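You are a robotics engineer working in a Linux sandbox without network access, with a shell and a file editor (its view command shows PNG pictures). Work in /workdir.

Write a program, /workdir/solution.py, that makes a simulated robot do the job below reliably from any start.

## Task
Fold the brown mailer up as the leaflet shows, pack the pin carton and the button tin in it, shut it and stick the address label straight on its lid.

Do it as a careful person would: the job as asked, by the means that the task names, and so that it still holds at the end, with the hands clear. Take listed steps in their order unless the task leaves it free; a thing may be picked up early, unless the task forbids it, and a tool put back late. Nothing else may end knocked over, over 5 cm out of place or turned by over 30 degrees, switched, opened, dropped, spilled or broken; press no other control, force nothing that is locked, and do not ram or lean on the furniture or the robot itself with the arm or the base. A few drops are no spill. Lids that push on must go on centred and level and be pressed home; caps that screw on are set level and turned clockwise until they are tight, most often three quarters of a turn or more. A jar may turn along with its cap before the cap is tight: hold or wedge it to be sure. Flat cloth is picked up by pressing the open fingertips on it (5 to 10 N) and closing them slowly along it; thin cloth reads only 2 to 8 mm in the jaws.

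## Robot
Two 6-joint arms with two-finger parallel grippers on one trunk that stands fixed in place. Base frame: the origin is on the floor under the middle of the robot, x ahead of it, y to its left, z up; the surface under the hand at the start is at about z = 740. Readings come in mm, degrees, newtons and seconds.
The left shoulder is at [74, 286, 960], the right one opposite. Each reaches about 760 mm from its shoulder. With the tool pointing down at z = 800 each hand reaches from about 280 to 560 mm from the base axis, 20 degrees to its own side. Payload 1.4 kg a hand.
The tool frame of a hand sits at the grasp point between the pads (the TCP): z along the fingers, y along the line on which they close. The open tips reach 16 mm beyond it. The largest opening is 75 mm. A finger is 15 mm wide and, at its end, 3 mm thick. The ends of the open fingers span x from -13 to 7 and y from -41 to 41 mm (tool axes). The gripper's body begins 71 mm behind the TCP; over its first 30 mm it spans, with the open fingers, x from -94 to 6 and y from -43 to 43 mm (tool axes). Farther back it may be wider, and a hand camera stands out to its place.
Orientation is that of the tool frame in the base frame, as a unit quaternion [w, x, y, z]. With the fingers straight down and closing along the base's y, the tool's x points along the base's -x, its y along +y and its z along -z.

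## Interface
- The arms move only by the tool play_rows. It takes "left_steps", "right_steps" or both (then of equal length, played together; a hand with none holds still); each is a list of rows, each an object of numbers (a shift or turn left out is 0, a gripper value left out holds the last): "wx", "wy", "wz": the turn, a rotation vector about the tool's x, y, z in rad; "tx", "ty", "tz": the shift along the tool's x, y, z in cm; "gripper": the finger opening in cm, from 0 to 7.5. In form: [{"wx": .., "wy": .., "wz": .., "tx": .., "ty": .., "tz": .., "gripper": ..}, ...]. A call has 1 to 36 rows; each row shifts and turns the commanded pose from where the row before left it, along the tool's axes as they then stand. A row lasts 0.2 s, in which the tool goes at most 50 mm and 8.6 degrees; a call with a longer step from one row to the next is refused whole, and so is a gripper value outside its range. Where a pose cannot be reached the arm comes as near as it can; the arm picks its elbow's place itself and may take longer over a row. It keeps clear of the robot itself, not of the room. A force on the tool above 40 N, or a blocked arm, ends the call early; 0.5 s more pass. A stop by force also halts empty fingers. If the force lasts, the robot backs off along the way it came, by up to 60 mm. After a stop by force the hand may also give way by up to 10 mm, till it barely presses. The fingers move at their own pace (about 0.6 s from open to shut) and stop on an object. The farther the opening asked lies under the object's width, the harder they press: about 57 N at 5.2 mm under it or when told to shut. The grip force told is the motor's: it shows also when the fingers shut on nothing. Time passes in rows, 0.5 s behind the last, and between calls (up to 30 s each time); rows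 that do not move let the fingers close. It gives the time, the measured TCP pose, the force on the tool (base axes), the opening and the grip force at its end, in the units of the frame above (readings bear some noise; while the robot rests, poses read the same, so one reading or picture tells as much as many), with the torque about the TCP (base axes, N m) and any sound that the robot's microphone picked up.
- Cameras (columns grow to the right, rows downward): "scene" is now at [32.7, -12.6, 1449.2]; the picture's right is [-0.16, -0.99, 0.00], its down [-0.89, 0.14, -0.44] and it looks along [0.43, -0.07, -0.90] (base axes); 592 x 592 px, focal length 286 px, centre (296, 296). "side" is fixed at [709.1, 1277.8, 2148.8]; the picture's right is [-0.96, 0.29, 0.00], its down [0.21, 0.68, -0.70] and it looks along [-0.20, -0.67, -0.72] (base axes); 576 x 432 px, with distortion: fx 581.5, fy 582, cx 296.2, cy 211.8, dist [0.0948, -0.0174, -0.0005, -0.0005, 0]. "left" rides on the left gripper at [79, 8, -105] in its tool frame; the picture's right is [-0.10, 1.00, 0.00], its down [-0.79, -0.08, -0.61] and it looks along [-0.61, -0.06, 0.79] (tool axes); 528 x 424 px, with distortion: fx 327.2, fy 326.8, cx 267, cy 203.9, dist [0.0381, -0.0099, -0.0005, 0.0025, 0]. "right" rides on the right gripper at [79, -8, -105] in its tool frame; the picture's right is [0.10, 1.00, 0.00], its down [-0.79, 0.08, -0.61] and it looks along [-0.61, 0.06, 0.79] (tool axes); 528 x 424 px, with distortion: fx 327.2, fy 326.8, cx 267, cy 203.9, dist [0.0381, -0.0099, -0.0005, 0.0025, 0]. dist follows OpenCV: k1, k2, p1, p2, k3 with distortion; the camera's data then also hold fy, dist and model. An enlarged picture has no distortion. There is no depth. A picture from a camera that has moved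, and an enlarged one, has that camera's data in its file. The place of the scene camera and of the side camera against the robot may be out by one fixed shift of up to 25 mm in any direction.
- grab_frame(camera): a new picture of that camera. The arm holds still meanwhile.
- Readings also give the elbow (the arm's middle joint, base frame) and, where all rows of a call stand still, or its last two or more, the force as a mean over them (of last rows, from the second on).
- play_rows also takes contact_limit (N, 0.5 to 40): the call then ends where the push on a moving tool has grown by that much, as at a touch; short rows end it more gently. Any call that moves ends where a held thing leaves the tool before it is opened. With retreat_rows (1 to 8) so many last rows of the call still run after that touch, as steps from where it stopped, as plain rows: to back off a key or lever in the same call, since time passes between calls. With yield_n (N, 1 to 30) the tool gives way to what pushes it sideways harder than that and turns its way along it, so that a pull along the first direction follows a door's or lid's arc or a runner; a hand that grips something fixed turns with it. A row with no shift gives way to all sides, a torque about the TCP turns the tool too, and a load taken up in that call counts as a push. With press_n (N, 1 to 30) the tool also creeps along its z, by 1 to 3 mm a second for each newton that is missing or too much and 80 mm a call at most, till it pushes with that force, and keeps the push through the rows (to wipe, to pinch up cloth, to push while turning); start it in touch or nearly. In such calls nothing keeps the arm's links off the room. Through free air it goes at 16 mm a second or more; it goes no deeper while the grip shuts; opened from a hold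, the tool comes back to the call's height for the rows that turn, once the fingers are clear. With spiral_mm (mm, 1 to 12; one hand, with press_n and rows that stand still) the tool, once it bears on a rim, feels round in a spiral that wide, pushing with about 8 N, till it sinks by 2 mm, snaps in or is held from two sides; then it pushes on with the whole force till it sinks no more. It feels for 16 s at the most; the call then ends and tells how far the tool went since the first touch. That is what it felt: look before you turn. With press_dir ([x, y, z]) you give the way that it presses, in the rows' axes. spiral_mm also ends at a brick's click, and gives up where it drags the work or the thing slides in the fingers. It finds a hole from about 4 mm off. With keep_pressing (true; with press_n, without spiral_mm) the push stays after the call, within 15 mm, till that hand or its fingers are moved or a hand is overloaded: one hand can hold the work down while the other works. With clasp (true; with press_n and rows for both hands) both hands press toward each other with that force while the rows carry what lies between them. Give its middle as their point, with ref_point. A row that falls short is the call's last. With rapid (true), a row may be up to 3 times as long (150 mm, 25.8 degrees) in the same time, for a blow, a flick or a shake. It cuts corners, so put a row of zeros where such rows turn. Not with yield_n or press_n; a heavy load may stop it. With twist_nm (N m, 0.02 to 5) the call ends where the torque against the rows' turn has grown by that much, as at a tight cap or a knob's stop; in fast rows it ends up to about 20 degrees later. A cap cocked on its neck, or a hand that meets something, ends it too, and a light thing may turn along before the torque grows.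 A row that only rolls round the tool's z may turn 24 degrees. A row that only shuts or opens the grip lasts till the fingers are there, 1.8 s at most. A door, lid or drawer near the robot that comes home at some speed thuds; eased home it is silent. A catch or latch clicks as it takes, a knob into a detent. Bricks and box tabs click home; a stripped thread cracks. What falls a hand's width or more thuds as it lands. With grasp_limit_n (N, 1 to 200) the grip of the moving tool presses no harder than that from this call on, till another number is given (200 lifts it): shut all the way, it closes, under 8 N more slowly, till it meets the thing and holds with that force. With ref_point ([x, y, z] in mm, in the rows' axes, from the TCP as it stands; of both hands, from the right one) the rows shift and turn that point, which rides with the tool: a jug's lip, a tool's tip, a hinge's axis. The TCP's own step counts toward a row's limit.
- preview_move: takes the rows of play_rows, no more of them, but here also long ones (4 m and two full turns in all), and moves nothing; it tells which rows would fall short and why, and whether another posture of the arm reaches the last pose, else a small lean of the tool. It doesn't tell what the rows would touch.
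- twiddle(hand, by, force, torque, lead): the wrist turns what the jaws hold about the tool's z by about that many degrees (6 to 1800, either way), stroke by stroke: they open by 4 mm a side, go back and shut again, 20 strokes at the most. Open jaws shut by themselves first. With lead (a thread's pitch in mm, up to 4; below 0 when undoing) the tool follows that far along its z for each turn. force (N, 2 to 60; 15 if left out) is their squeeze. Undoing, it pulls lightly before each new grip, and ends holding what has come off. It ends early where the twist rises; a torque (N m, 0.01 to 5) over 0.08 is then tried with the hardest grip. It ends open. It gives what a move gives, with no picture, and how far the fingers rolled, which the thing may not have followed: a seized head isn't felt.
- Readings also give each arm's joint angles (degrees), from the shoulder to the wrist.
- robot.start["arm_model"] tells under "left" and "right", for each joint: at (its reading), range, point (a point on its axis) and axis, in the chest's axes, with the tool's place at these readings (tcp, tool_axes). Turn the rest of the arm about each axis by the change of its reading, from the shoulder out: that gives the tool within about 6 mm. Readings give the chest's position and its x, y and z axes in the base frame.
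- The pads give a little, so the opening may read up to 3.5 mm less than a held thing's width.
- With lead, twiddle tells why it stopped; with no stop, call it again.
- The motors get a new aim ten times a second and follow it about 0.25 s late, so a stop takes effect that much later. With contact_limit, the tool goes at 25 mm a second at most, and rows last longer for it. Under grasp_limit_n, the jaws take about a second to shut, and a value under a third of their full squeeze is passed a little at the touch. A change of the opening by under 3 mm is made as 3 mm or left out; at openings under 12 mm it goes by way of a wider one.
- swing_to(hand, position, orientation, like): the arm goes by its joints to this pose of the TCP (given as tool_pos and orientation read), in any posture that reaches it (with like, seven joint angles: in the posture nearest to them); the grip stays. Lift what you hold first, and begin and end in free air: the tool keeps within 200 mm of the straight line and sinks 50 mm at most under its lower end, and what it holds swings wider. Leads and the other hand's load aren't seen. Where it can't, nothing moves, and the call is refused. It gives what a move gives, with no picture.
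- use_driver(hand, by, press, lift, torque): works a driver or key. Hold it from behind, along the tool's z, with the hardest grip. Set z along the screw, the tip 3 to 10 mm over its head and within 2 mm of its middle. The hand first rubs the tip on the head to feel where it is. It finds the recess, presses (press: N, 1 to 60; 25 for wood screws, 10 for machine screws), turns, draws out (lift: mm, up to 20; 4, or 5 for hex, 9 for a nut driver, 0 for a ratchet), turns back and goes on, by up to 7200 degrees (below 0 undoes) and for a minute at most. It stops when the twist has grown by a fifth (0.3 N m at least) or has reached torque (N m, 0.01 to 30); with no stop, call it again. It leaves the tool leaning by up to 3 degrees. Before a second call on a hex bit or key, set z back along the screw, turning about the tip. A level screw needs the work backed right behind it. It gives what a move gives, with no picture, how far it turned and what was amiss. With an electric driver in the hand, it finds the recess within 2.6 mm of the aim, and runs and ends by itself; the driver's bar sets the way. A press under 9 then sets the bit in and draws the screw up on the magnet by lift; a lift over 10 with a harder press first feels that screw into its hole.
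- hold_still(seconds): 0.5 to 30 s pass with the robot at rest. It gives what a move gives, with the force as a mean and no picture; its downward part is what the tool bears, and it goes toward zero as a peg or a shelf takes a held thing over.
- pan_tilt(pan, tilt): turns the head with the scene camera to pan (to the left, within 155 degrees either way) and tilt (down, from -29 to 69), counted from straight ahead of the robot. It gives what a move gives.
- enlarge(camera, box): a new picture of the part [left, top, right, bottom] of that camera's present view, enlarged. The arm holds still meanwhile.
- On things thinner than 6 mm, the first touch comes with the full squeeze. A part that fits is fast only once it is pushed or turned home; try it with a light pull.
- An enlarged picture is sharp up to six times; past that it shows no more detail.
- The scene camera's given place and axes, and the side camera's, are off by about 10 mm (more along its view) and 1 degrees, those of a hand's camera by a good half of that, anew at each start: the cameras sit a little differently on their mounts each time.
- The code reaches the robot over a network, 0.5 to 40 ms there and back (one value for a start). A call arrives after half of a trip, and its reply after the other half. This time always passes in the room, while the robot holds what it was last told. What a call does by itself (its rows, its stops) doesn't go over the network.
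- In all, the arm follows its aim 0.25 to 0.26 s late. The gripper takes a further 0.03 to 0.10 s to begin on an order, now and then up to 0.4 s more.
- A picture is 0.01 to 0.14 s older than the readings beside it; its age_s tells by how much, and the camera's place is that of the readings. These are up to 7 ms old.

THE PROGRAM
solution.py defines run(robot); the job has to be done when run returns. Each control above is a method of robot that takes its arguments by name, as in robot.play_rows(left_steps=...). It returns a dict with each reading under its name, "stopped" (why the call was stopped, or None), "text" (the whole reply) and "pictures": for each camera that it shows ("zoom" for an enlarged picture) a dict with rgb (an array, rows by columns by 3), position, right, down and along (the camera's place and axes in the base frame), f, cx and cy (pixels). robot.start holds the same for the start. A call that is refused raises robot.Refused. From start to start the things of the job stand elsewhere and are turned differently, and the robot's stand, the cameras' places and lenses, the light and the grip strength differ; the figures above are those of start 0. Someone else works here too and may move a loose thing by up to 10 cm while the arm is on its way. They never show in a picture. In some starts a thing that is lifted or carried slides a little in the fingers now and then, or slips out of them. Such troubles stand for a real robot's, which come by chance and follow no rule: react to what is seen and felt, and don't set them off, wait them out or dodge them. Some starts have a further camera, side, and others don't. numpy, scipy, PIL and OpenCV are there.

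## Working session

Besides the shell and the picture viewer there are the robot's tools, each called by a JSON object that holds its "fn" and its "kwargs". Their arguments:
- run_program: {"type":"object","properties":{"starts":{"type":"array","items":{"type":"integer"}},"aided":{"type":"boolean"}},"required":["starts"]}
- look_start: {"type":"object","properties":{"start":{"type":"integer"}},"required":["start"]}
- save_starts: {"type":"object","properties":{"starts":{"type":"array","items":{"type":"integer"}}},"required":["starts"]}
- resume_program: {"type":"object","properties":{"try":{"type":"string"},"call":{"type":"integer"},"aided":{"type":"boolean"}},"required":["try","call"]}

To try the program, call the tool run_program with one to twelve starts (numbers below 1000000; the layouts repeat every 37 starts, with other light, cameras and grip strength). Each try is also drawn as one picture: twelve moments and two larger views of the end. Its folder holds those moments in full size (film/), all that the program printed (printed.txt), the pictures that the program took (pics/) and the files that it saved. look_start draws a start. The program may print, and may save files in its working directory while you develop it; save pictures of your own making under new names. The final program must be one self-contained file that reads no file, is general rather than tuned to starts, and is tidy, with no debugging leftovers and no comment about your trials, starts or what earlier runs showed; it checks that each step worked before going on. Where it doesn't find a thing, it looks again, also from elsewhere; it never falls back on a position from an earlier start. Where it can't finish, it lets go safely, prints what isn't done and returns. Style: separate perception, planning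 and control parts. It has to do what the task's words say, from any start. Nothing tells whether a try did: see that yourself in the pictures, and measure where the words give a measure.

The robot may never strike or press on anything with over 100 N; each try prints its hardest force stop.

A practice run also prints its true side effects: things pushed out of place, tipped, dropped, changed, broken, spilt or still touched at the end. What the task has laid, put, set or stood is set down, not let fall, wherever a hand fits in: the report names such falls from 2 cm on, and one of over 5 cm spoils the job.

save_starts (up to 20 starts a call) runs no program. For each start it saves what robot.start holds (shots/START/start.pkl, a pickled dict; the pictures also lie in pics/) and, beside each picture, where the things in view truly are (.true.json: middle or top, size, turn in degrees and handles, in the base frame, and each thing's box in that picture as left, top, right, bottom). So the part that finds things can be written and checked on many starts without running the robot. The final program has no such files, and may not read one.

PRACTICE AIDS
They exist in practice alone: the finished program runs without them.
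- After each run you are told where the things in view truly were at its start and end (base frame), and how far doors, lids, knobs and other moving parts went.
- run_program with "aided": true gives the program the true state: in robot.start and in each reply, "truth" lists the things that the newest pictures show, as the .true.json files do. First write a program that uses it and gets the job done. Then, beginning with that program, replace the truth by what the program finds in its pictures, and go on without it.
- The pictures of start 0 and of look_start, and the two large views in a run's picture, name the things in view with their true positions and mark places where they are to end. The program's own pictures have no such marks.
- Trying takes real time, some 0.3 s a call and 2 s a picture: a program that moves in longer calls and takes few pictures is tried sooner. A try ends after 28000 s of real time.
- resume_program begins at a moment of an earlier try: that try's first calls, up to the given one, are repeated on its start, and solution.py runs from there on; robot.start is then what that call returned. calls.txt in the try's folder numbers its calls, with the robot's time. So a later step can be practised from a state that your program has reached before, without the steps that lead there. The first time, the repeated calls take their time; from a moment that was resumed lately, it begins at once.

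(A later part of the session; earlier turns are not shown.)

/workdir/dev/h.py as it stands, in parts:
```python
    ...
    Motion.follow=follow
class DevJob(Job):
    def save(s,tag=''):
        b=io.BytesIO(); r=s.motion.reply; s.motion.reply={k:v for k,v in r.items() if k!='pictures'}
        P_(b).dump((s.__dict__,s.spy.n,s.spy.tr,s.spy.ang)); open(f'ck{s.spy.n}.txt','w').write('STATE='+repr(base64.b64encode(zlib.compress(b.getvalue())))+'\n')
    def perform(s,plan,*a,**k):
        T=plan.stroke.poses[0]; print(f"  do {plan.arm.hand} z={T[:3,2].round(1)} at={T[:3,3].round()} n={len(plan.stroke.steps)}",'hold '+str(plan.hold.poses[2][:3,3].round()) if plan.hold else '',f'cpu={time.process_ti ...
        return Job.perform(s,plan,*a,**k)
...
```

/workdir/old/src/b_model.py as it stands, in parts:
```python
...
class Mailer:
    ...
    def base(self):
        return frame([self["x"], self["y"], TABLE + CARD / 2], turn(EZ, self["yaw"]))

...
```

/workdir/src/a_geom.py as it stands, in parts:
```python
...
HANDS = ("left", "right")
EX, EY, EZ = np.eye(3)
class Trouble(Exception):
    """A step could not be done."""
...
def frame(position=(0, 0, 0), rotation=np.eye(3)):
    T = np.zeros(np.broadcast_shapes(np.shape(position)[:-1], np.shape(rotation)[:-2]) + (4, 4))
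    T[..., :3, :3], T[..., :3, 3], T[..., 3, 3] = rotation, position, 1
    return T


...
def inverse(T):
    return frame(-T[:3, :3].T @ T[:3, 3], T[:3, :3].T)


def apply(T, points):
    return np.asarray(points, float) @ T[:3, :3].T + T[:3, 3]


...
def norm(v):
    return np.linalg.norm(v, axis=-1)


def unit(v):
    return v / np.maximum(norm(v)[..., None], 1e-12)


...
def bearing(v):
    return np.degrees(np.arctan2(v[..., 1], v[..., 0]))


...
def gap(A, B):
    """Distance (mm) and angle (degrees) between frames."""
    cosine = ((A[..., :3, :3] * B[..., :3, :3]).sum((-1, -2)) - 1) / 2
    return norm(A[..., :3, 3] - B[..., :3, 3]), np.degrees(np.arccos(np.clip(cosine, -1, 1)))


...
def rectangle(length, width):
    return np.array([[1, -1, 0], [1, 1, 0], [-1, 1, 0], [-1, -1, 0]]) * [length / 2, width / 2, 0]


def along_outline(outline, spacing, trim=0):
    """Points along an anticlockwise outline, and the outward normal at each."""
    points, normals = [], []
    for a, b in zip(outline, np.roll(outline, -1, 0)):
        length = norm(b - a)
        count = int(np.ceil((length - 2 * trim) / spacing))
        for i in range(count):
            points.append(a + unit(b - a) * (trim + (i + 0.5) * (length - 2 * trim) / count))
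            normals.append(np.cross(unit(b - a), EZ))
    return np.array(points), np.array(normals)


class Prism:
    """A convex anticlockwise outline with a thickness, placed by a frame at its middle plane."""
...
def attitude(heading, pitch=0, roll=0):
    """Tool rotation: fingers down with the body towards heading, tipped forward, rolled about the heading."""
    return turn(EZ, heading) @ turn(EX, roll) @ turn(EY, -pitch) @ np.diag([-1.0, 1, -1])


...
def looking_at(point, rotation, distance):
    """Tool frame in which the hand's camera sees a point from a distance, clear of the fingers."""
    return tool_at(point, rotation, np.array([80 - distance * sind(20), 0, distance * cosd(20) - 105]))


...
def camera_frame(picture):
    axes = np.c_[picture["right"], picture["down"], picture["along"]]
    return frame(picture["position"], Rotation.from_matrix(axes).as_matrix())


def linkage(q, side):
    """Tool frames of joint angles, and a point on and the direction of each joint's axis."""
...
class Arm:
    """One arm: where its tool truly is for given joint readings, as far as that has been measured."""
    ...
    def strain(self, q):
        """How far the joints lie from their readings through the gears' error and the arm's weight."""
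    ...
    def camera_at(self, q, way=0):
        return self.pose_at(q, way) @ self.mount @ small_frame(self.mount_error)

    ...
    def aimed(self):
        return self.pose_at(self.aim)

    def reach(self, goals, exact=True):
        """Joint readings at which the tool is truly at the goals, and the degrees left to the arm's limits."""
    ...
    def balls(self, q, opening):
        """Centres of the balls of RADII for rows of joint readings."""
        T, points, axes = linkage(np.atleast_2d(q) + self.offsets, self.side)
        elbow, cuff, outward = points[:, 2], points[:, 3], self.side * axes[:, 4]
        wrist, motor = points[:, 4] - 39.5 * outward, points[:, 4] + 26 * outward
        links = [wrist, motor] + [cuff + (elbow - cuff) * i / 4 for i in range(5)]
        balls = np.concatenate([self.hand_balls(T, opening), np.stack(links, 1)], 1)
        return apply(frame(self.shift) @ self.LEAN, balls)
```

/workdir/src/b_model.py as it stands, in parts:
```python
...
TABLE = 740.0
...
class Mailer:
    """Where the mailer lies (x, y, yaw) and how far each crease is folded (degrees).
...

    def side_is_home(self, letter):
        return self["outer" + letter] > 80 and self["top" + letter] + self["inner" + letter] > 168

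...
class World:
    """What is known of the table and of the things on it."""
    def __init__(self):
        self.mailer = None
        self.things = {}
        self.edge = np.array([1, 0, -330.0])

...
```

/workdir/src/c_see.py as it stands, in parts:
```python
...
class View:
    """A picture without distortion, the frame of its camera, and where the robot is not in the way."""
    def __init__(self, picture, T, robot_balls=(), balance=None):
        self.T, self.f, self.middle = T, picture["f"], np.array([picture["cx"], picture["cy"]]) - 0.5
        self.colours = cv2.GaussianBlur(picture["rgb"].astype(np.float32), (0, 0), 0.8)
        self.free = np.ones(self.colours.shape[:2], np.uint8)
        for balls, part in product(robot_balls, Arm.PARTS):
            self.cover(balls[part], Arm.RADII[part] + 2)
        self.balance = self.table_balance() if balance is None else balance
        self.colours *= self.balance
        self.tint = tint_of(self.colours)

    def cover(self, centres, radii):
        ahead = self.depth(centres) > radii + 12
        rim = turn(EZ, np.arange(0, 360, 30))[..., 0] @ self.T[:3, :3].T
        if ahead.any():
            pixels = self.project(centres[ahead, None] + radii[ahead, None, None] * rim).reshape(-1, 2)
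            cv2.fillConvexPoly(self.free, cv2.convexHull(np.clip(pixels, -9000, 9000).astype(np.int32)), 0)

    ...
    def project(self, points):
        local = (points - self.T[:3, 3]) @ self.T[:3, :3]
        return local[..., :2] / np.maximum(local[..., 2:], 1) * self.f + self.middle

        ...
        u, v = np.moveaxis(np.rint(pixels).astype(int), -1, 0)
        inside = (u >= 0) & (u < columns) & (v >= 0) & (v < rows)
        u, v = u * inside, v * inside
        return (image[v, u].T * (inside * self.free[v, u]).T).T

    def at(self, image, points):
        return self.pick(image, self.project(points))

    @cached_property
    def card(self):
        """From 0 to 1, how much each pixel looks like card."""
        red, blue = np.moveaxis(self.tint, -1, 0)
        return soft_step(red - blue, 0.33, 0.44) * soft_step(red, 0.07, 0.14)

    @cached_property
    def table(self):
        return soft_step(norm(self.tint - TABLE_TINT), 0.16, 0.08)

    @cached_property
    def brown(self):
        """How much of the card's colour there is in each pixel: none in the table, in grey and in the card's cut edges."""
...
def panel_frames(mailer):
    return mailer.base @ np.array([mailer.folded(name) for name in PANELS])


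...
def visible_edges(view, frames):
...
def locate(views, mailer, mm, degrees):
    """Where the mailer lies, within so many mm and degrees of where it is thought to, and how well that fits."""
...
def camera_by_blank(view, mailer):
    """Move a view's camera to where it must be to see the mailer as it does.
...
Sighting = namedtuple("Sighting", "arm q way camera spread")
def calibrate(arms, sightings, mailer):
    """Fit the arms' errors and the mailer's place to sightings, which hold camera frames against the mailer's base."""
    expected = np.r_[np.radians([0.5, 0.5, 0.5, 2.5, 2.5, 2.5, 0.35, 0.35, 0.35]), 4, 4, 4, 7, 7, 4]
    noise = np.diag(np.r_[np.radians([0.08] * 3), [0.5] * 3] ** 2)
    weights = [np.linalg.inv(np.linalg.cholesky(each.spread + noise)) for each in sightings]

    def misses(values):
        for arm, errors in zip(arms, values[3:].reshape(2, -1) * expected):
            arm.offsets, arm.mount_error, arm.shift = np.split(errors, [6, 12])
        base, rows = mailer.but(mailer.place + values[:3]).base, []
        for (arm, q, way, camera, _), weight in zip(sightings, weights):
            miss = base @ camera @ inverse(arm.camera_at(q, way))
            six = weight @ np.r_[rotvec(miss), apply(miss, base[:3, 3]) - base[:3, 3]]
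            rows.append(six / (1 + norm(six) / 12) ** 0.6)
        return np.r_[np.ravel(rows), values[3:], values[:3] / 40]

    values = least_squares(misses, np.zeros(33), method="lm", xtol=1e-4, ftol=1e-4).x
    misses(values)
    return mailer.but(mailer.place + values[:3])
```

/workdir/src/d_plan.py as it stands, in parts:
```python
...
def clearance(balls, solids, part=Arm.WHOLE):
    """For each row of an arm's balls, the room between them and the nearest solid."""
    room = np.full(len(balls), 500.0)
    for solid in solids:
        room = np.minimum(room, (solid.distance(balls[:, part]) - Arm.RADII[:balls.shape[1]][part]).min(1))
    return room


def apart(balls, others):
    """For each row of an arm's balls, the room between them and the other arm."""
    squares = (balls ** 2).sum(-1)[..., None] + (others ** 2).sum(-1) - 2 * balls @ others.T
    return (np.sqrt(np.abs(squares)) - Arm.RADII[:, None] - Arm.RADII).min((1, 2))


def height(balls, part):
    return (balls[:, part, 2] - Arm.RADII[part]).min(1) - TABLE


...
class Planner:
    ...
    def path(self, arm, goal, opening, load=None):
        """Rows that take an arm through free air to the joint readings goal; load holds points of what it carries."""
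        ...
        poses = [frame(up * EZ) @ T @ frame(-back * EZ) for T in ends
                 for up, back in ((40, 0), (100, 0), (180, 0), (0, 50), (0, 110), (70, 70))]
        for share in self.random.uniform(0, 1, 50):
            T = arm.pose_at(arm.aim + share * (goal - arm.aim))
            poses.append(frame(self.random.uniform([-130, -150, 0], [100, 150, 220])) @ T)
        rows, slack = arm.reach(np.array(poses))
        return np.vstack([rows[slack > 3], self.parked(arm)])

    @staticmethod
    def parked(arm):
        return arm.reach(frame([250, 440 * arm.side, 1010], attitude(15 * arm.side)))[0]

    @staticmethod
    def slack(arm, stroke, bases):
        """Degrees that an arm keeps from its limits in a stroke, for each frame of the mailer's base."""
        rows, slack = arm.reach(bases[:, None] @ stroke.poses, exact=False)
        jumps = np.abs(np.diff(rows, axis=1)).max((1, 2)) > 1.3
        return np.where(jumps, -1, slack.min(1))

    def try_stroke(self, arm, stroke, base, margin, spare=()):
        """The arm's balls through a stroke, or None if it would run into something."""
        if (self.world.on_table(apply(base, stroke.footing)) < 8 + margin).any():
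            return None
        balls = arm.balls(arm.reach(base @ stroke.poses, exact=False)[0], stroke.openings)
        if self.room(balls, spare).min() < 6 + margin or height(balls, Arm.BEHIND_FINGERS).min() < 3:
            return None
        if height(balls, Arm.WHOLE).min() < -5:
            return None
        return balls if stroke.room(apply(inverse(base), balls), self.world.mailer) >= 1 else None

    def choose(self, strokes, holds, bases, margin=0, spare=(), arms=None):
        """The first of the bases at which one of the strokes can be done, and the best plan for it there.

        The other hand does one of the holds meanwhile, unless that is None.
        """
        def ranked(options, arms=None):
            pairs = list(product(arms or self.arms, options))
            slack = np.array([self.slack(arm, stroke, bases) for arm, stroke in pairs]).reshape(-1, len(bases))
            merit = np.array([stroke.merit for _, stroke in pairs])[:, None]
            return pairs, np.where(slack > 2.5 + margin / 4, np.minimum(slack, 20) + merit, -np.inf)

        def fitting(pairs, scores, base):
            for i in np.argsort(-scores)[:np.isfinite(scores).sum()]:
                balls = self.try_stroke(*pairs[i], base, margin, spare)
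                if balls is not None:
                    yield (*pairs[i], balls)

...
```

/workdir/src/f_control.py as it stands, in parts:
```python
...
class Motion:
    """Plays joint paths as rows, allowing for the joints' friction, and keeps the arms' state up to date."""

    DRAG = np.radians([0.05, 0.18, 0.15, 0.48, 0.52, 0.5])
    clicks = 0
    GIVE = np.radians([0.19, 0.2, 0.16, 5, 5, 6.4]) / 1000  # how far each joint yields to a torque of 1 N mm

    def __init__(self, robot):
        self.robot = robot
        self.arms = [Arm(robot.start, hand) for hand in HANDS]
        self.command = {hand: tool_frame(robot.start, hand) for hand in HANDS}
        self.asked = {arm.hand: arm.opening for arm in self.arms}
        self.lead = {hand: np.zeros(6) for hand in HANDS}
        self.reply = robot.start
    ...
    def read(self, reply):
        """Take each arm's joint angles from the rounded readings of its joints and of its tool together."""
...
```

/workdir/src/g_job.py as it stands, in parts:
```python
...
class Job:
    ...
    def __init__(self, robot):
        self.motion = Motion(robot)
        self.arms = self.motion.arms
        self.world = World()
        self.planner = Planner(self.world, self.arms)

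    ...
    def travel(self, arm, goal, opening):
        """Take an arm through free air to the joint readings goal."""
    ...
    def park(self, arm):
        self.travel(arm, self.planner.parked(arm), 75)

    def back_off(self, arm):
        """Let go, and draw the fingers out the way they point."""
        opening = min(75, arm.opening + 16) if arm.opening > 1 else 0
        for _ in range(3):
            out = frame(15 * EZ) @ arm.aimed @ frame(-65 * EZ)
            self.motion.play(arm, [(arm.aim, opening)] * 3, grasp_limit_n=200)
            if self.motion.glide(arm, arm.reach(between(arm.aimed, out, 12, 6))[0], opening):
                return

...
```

```bash
cd /workdir && cat >> src/f_control.py <<'E'


# =========================================================================== control: taking pictures

class Eyes:
    """Takes views, and keeps what has been learnt about the cameras."""

    def __init__(self, robot, arms):
        self.robot, self.arms = robot, {arm.hand: arm for arm in arms}
        pictures = robot.start["pictures"]
        self.lenses = {name: (each["f"], [each["cx"], each["cy"]], each["rgb"].shape[1::-1]) for name, each in pictures.items()}
        self.fixed = {name: camera_frame(each) for name, each in pictures.items() if name not in HANDS}
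        self.balances = {}

    def view(self, camera, points=None):
        """What a camera sees, enlarged to some points if they are given."""
        arm, (f, middle, size) = self.arms.get(camera), self.lenses[camera]
        T, low, high = arm.camera_at(arm.q, arm.way) if arm else self.fixed[camera], np.zeros(2), np.array(size)
        if points is not None:
            local = apply(inverse(T), points)
            pixels = local[:, :2] / np.maximum(local[:, 2:], 1) * f + middle
            low = np.clip(pixels.min(0), 0, high - 60)
            high = np.clip(pixels.max(0), low + 60, high)
        picture = self.robot.enlarge(camera=camera, box=[int(each) for each in (*low, *high)])["pictures"]["zoom"]
        view = View(picture, T, [each.balls(each.q, each.opening)[0] for each in self.arms.values()], self.balances.get(camera))
        self.balances[camera] = view.balance
        return view
E
python3 - <<'E'
p='/workdir/src/d_plan.py'; s=open(p).read()
s=s.replace('''    @staticmethod
    def slack(arm''','''    @staticmethod
    def watching(arm):
        return arm.reach(looking_at(np.array([450, 0, 800]), attitude(-60 * arm.side, 35), 520))[0]

    def outlooks(self, arm, point, distances):
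        """Postures from which an arm's camera sees a point, and for each how many degrees it looks off the vertical."""
        ahead, other = bearing(point - arm.shoulder), self.other(arm)
        poses = np.array([looking_at(point, attitude(ahead + heading, pitch, roll), distance) for heading, pitch, roll, distance
                          in product(range(-100, 101, 20), range(-36, 37, 12), range(-30, 31, 15), distances)])
        rows, slack = arm.reach(poses)
        rows, poses = rows[slack > 5], poses[slack > 5]
        balls = arm.balls(rows, 75)
        room = np.minimum(self.room(balls), apart(balls, other.balls(other.aim, other.opening)[0]))
        if self.world.mailer:
            room = np.minimum(room, clearance(apply(inverse(self.world.mailer.base), balls), self.world.mailer.solids))
        free = (room > 35) & (height(balls, Arm.WHOLE) > 105)
        return rows[free], np.degrees(np.arccos(unit((poses[free] @ arm.mount)[:, :3, 3] - point)[:, 2]))

    def round_trip(self, arm, point, count):
        """Postures as unlike each other as may be, from which an arm's camera sees a point."""
        rows, slants = self.outlooks(arm, point, (280, 350))
        chosen, rows = [rows[slants.argmin()]], rows[slants < 50]
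        while len(chosen) < count:
            chosen.append(rows[norm(rows[:, None] - chosen).min(1).argmax()])
        trip = [chosen.pop(0)]
        while chosen:
            trip.append(chosen.pop(norm(chosen - trip[-1]).argmin()))
        return trip

    @staticmethod
    def slack(arm''')
open(p,'w').write(s)
p='/workdir/src/a_geom.py'; s=open(p).read()
s=s.replace("linkage(np.atleast_2d(q) + self.offsets, self.side)","linkage(np.atleast_2d(q) + self.offsets, self.side)")
open(p,'w').write(s)
p='/workdir/src/f_control.py'; s=open(p).read()
s=s.replace("view = View(picture, T, [each.balls(each.q, each.opening)[0] for each in self.arms.values()], self.balances.get(camera))","""balls = [each.balls(each.q + each.strain(each.q), each.opening)[0] for each in self.arms.values()]
        view = View(picture, T, balls, self.balances.get(camera))""").replace("    clicks = 0\n    GIVE","    GIVE")
open(p,'w').write(s)
p='/workdir/src/c_see.py'; s=open(p).read()
s=s.replace("self.cover(balls[part], Arm.RADII[part] + 2)","self.cover(balls[part], 1.15 * Arm.RADII[part] + 1.5)")
open(p,'w').write(s)
p='/workdir/src/b_model.py'; s=open(p).read()
s=s.replace("self.things = {}","self.things = {\"leaflet\": Prism(frame([800, 0, 890]), rectangle(340, 900), 300)}")
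s=s.replace('''    def side_is_home''','''    @cached_property
    def corners(self):
        return apply(self.base, np.vstack([apply(solid.T, solid.outline) for solid in self.solids]))

    def side_is_home''')
open(p,'w').write(s)
p='/workdir/src/g_job.py'; s=open(p).read()
s=s.replace('''        self.world = World()
''','''        self.eyes = Eyes(robot, self.arms)
        self.world = World()
''')
s=s.replace('''    def back_off(self, arm):''','''    def watch(self):
        """Put both hands where their cameras overlook the table."""
        for arm in sorted(self.arms, key=lambda each: -each.aimed[2, 3]):
            self.travel(arm, self.planner.watching(arm), 75)

    def find_blank(self):
        for camera in [*self.eyes.fixed, *HANDS]:
            view = self.eyes.view(camera, rectangle(700, 1000) + [450, 0, TABLE])
            mailer, share = locate([view], Mailer([410, 40, 0]), 270, 180)
            if share > 0.6:
                return mailer
        raise Trouble("the mailer is not to be seen")

    def sight_blank(self, camera, within):
        """A camera's frame against the flat mailer, with its covariance."""
        mailer = self.mailer
        view = self.eyes.view(camera, widened(mailer.corners, within) if camera in self.eyes.fixed else None)
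        view.T = mailer.base @ inverse(locate([view], mailer, within, 0)[0].base) @ view.T
        spread = camera_by_blank(view, mailer)
        return inverse(mailer.base) @ view.T, spread

    def calibrate(self):
        """Measure the errors of the arms and of the cameras, with the flat mailer as the target."""
        sightings = []
        for arm in self.arms:
            self.park(self.planner.other(arm))
            for count, q in enumerate(self.planner.round_trip(arm, apply(self.mailer.base, 50 * EY), 12)):
                self.travel(arm, q, 75)
                camera, spread = self.sight_blank(arm.hand, 90 if count < 4 else 45)
                if spread is not None:
                    sightings.append(Sighting(arm, arm.q, arm.way, camera, spread))
                    if count in (0, 3):
                        self.world.mailer = calibrate(self.arms, sightings, self.mailer)
        self.world.mailer = calibrate(self.arms, sightings, self.mailer)
        return sightings

    def back_off(self, arm):''')
open(p,'w').write(s)
p='/workdir/src/a_geom.py'; s=open(p).read()
s=s.replace('''def along_outline(''','''def widened(points, mm):
    return (points[:, None] + mm * np.vstack([np.eye(3), -np.eye(3)])).reshape(-1, 3)


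def along_outline(''')
open(p,'w').write(s)
p='/workdir/dev/h.py'; s=open(p).read()
s=s.replace("class DevJob(Job):","""VLOG=[]; VTAG=['']
_vi=View.__init__
def _vinit(s,picture,T,balls=(),balance=None):
    VLOG.append(dict(tag=VTAG[0],png=cv2.imencode('.png',picture['rgb'])[1],p={k:v for k,v in picture.items() if k!='rgb'},T=T,balls=balls,balance=balance)); _vi(s,picture,T,balls,balance)
View.__init__=_vinit
def dump(name,**kw):
    pickle.dump(dict(views=list(VLOG),**kw),open(name+'.pkl','wb')); VLOG.clear()
class DevJob(Job):""")
open(p,'w').write(s)
E
cat > exp/p1.py <<'E'
JOB=DevJob
def main(j,spy):
    j.watch()
    for h in HANDS: j.eyes.view(h)
    j.world.mailer=j.find_blank(); print(j.mailer.place)
    S=j.calibrate(); print(len(S),j.mailer.place,spy.mailer().place,spy.t)
    for a in j.arms: print(np.degrees(a.offsets),a.mount_error[3:],a.shift)
    dump('cal',S=[(s.arm.hand,*s[1:]) for s in S],place=j.mailer.place)
    for a in j.arms: j.park(a)
    for c in j.eyes.fixed:
        T,sp=j.sight_blank(c,60); print(c,sp is not None,np.round(gap(j.mailer.base@T,j.eyes.fixed[c]),1))
        if sp is not None: j.eyes.fixed[c]=j.mailer.base@T
        VTAG[0]=c; j.eyes.view(c,rectangle(700,1400)+[500,0,740]); VTAG[0]=''
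    for a in j.arms:
        VTAG[0]='park'; j.eyes.view(a.hand)
    j.watch()
    for a in j.arms:
        VTAG[0]='watch'; j.eyes.view(a.hand)
    for n,a in (('pin carton',0),('button tin',0),('address label',1)):
        if n in spy.tr:
            a=j.arms[a]; c=np.array(spy.tr[n]['centre']); R,sl=j.planner.outlooks(a,c,(260,320)); j.travel(a,R[sl.argmin()],75); VTAG[0]=n; j.eyes.view(a.hand,widened(c[None],110))
    dump('survey',tr=spy.tr,place=j.mailer.place)
E
./mk.sh exp/p1.py
```

```text
(no output)
```

{"fn": "run_program", "kwargs": {"starts": [8,2], "aided": true}}

```text
start 8: the program ran to its end; ended at 137 s after 73 calls; force stops 0; side effects: none; picture: runs/098_start8/film.png
truly, at the start (base frame, mm): brown mailer middle [378.0, -25.0, 741.0], turned 83.0 degrees; pin carton middle [532.0, 255.0, 748.0], turned -174.0 degrees; brown mailer inside top [374.0, -25.0, 743.0], turned 83.0 degrees; button tin middle [278.0, 304.0, 748.0], turned 156.0 degrees; address label middle [226.0, -337.0, 815.0], turned -67.0 degrees; brown mailer left back ear middle [284.0, -129.0, 741.0], turned to 0.0 degrees (shut 90.0, open 0.0); brown mailer right inner wall middle [399.0, 160.0, 741.0], turned to 0.0 degrees (shut 90.0, open 0.0); brown mailer right wall top middle [396.0, 128.0, 741.0], turned to 0.0 degrees (shut 90.0, open 0.0); brown mailer left outer wall middle [364.0, -147.0, 741.0], turned to -0.0 degrees (shut 90.0, open 0.0); brown mailer right outer wall middle [392.0, 96.0, 741.0], turned to -0.0 degrees (shut 90.0, open 0.0); brown mailer left wall top middle [361.0, -179.0, 741.0], turned to 0.0 degrees (shut 90.0, open 0.0); brown mailer right back ear middle [310.0, 97.0, 741.0], turned to 0.0 degrees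 (shut 90.0, open 0.0); brown mailer back wall middle [296.0, -16.0, 741.0], turned to -0.0 degrees (shut 90.0, open 0.0); brown mailer left inner wall middle [357.0, -211.0, 741.0], turned to 0.0 degrees (shut 90.0, open 0.0); brown mailer left lid wing middle [203.0, -109.0, 741.0], turned to 0.0 degrees (shut 90.0, open 0.0); brown mailer left front ear middle [446.0, -148.0, 741.0], turned to -0.0 degrees (shut 90.0, open 0.0)
truly, at the end (base frame, mm): brown mailer middle [378.0, -25.0, 741.0], turned 83.0 degrees; pin carton middle [532.0, 255.0, 748.0], turned -174.0 degrees; brown mailer inside top [374.0, -25.0, 743.0], turned 83.0 degrees; button tin middle [278.0, 304.0, 748.0], turned 156.0 degrees; address label middle [226.0, -337.0, 815.0], turned -67.0 degrees; label feeder middle [263.0, -322.0, 777.0], turned -67.0 degrees; brown mailer right lid wing middle [226.0, 96.0, 741.0], turned to 0.0 degrees (shut 90.0, open 0.0); brown mailer right back ear middle [310.0, 97.0, 741.0], turned to 0.0 degrees (shut 90.0, open 0.0); brown mailer right inner wall middle [399.0, 160.0, 741.0], turned to 0.0 degrees (shut 90.0, open 0.0); brown mailer right wall top middle [396.0, 128.0, 741.0], turned to 0.0 degrees (shut 90.0, open 0.0); brown mailer right outer wall middle [392.0, 96.0, 741.0], turned to -0.0 degrees (shut 90.0, open 0.0); brown mailer left inner wall middle [357.0, -211.0, 741.0], turned to 0.0 degrees (shut 90.0, open 0.0); brown mailer left wall top middle [361.0, -179.0, 741.0], turned to 0.0 degrees (shut 90.0, open 0.0); brown mailer left back ear middle [284.0, -129.0, 741.0], turned to 0.0 degrees (shut 90.0, open 0.0); brown mailer lid middle [215.0, -7.0, 741.0], turned to -0.0 degrees (shut 90.0, open 0.0); brown mailer left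 lid wing middle [203.0, -109.0, 741.0], turned to 0.0 degrees (shut 90.0, open 0.0)
truly, parts that move: brown mailer left back ear turns from 90 (shut) to 0 (open) degrees: 0 at the start, 0 to 0 on the way, 0 at the end; brown mailer right inner wall turns from 90 (shut) to 0 (open) degrees: 0 at the start, 0 to 0 on the way, 0 at the end; brown mailer right wall top turns from 90 (shut) to 0 (open) degrees: 0 at the start, 0 to 0 on the way, 0 at the end; brown mailer left outer wall turns from 90 (shut) to 0 (open) degrees: -0 at the start, -0 to -0 on the way, -0 at the end; brown mailer right outer wall turns from 90 (shut) to 0 (open) degrees: -0 at the start, -0 to -0 on the way, -0 at the end; brown mailer left wall top turns from 90 (shut) to 0 (open) degrees: 0 at the start, 0 to 0 on the way, 0 at the end; brown mailer right back ear turns from 90 (shut) to 0 (open) degrees: 0 at the start, 0 to 0 on the way, 0 at the end; brown mailer back wall turns from 90 (shut) to 0 (open) degrees: -0 at the start, -0 to -0 on the way, -0 at the end
[389.  -44.5  84. ]
24 [382.8 -30.9  82.8] [378. -25.  83.] 106.9
[-0.4 -0.1  0.4 -0.9 -2.1  0.8] [-0.5 -1.4 12.2] [ 4.3  0.1 -0.7]
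[-0.2 -0.1  0.4 -1.6  2.4  2. ] [  2.7   0.3 -18.4] [-4.4 -0.1  2.2]
scene True [26.8  1.5]
side False [38.4  1.3]
real 123 cpu 11

start 2: the program ran to its end; ended at 144 s after 73 calls; force stops 0; side effects: none; picture: runs/098_start2/film.png
truly, at the start (base frame, mm): brown mailer middle [505.0, 186.0, 741.0], turned 172.0 degrees; pin carton middle [539.0, 428.0, 748.0], turned -164.0 degrees; brown mailer inside top [505.0, 182.0, 743.0], turned 172.0 degrees; button tin middle [403.0, 462.0, 748.0], turned 144.0 degrees; address label middle [383.0, -162.0, 815.0], turned -94.0 degrees; brown mailer right lid wing middle [379.0, 38.0, 741.0], turned to 0.0 degrees (shut 90.0, open 0.0); brown mailer right inner wall middle [321.0, 213.0, 741.0], turned to -0.0 degrees (shut 90.0, open 0.0); brown mailer right wall top middle [352.0, 209.0, 741.0], turned to -0.0 degrees (shut 90.0, open 0.0); brown mailer right front ear middle [405.0, 284.0, 741.0], turned to -0.0 degrees (shut 90.0, open 0.0); brown mailer right back ear middle [381.0, 122.0, 741.0], turned to 0.0 degrees (shut 90.0, open 0.0); brown mailer right outer wall middle [384.0, 204.0, 741.0], turned to -0.0 degrees (shut 90.0, open 0.0); brown mailer lid middle [481.0, 23.0, 741.0], turned to -0.0 degrees (shut 90.0, open 0.0); brown mailer tuck flap middle [470.0, -53.0, 741.0], turned to -0.0 degrees (shut 90.0, open 0.0); label feeder middle [423.0, -165.0, 777.0], turned -94.0 degrees; brown mailer back wall middle [493.0, 104.0, 741.0], turned to -0.0 degrees (shut 90.0, open 0.0); brown mailer front wall middle [518.0, 268.0, 741.0], turned to 0.0 degrees (shut 90.0, open 0.0)
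truly, at the end (base frame, mm): brown mailer middle [505.0, 186.0, 741.0], turned 172.0 degrees; pin carton middle [539.0, 428.0, 748.0], turned -164.0 degrees; brown mailer inside top [505.0, 182.0, 743.0], turned 172.0 degrees; button tin middle [403.0, 462.0, 748.0], turned 144.0 degrees; address label middle [383.0, -162.0, 815.0], turned -94.0 degrees; label feeder middle [423.0, -165.0, 777.0], turned -94.0 degrees; brown mailer right front ear middle [405.0, 284.0, 741.0], turned to -0.0 degrees (shut 90.0, open 0.0); brown mailer front wall middle [518.0, 268.0, 741.0], turned to 0.0 degrees (shut 90.0, open 0.0); brown mailer tuck flap middle [470.0, -53.0, 741.0], turned to -0.0 degrees (shut 90.0, open 0.0); brown mailer right outer wall middle [384.0, 204.0, 741.0], turned to -0.0 degrees (shut 90.0, open 0.0); brown mailer right wall top middle [352.0, 209.0, 741.0], turned to -0.0 degrees (shut 90.0, open 0.0); brown mailer right inner wall middle [321.0, 213.0, 741.0], turned to -0.0 degrees (shut 90.0, open 0.0); brown mailer left front ear middle [630.0, 250.0, 741.0], turned to -0.0 degrees (shut 90.0, open 0.0); brown mailer right lid wing middle [379.0, 38.0, 741.0], turned to 0.0 degrees (shut 90.0, open 0.0); brown mailer lid middle [481.0, 23.0, 741.0], turned to -0.0 degrees (shut 90.0, open 0.0); brown mailer right back ear middle [381.0, 122.0, 741.0], turned to 0.0 degrees (shut 90.0, open 0.0)
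truly, parts that move: brown mailer right lid wing turns from 90 (shut) to 0 (open) degrees: 0 at the start, 0 to 0 on the way, 0 at the end; brown mailer right inner wall turns from 90 (shut) to 0 (open) degrees: -0 at the start, -0 to -0 on the way, -0 at the end; brown mailer right wall top turns from 90 (shut) to 0 (open) degrees: -0 at the start, -0 to -0 on the way, -0 at the end; brown mailer right front ear turns from 90 (shut) to 0 (open) degrees: -0 at the start, -0 to -0 on the way, -0 at the end; brown mailer right back ear turns from 90 (shut) to 0 (open) degrees: 0 at the start, 0 to 0 on the way, 0 at the end; brown mailer right outer wall turns from 90 (shut) to 0 (open) degrees: -0 at the start, -0 to -0 on the way, -0 at the end; brown mailer lid turns from 90 (shut) to 0 (open) degrees: -0 at the start, -0 to -0 on the way, -0 at the end; brown mailer tuck flap turns from 90 (shut) to 0 (open) degrees: -0 at the start, -0 to -0 on the way, -0 at the end
[554.5 193.5 172. ]
24 [504.1 190.5 172. ] [505. 186. 172.] 104.3
[ 0.1 -0.5  1.   0.6  2.   1.4] [0.2 5.1 0.6] [ 2.7 -0.1  0.3]
[ 0.3  0.4 -0.5 -0.8 -0.1  1.6] [-3.7  1.7  6.1] [-2.7  0.1 -2.3]
scene False [35.5  0.6]
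side True [21.5  0.4]
real 123 cpu 11
```

```bash
cd /workdir && sed -i 's/0.35, 0.35, 0.35\]), 4, 4, 4, 7, 7, 4\]/0.35, 0.35, 0.35]), 4, 4, 9, 7, 7, 4]/' src/c_see.py && cat >> dev/lib.py <<'E'
def load_views(path):
    d=pickle.load(open(path if path[0]=='/' else f'/workdir/runs/{path}.pkl','rb')); V=[]
    for e in d['views']:
        v=View({**e['p'],'rgb':cv2.imdecode(e['png'],1)},e['T'],e['balls'],e['balance']); v.tag=e['tag']; V.append(v)
    return V,d
def draw(v,m=None,w=None,text='',polys=()):
    im=np.clip(v.colours*1.2,0,255).astype('u1')[...,::-1].copy(); im[v.free==0,0]=160; k=(w or im.shape[1])/im.shape[1]; im=cv2.resize(im,None,fx=k,fy=k,interpolation=cv2.INTER_AREA if k<1 else cv2.INTER_CUBIC)
    if m is not None:
        E=visible_edges(v,panel_frames(m))
        for p_,b in zip(E.pixels,E.bare): cv2.circle(im,tuple((((p_+.5)*k-.5)*8).astype(int)),6,(0,0,255) if b else (255,255,0),-1,cv2.LINE_AA,3)
    for P in polys: cv2.polylines(im,[(((v.project(P)+.5)*k-.5)*8).astype('i4')],True,(0,255,255),1,cv2.LINE_AA,3)
    cv2.putText(im,text or getattr(v,'tag',''),(3,14),0,.5,(0,255,255),1); return im
def sheet(ims,cols,out='/tmp/m.png'):
    H=max(i.shape[0] for i in ims); W=max(i.shape[1] for i in ims); M=np.zeros((-(-len(ims)//cols)*H,cols*W,3),'u1')
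    for k,i in enumerate(ims): M[k//cols*H:,k%cols*W:][:i.shape[0],:i.shape[1]]=i
    cv2.imwrite(out,M)
E
cat > /tmp/a.py <<'E'
exec(open('/workdir/dev/lib.py').read())
ims=[]
for n in (8,2):
    V,d=load_views(f'098_start{n}/survey'); m=Mailer(d['place'])
    for k in (0,2):
        v=V[k]; v.T=m.base@inverse(locate([v],m,60,0)[0].base)@v.T; print(camera_by_blank(v,m) is not None)
    ims+=[draw(V[k],m,440) for k in (0,2,6,7)]
    if n==8: ims+=[draw(V[k],m,440) for k in (4,8,9,10)]
    print({k:t.get('size') for k,t in d['tr'].items() if 'size' in t and 'mailer ' not in k})
sheet(ims,4)
E
python3 /tmp/a.py
```

```text
True
False
{'brown mailer': [186.0, 108.0, 3.0], 'pin carton': [90.0, 52.0, 17.0], 'button tin': [80.0, 50.0, 17.0], 'address label': [60.0, 85.0, 0.0], 'label feeder': [120.0, 118.0, 75.0]}
False
True
{'brown mailer': [186.0, 108.0, 3.0], 'pin carton': [90.0, 52.0, 17.0], 'button tin': [80.0, 50.0, 17.0], 'address label': [60.0, 85.0, 0.0], 'label feeder': [120.0, 118.0, 75.0]}
```

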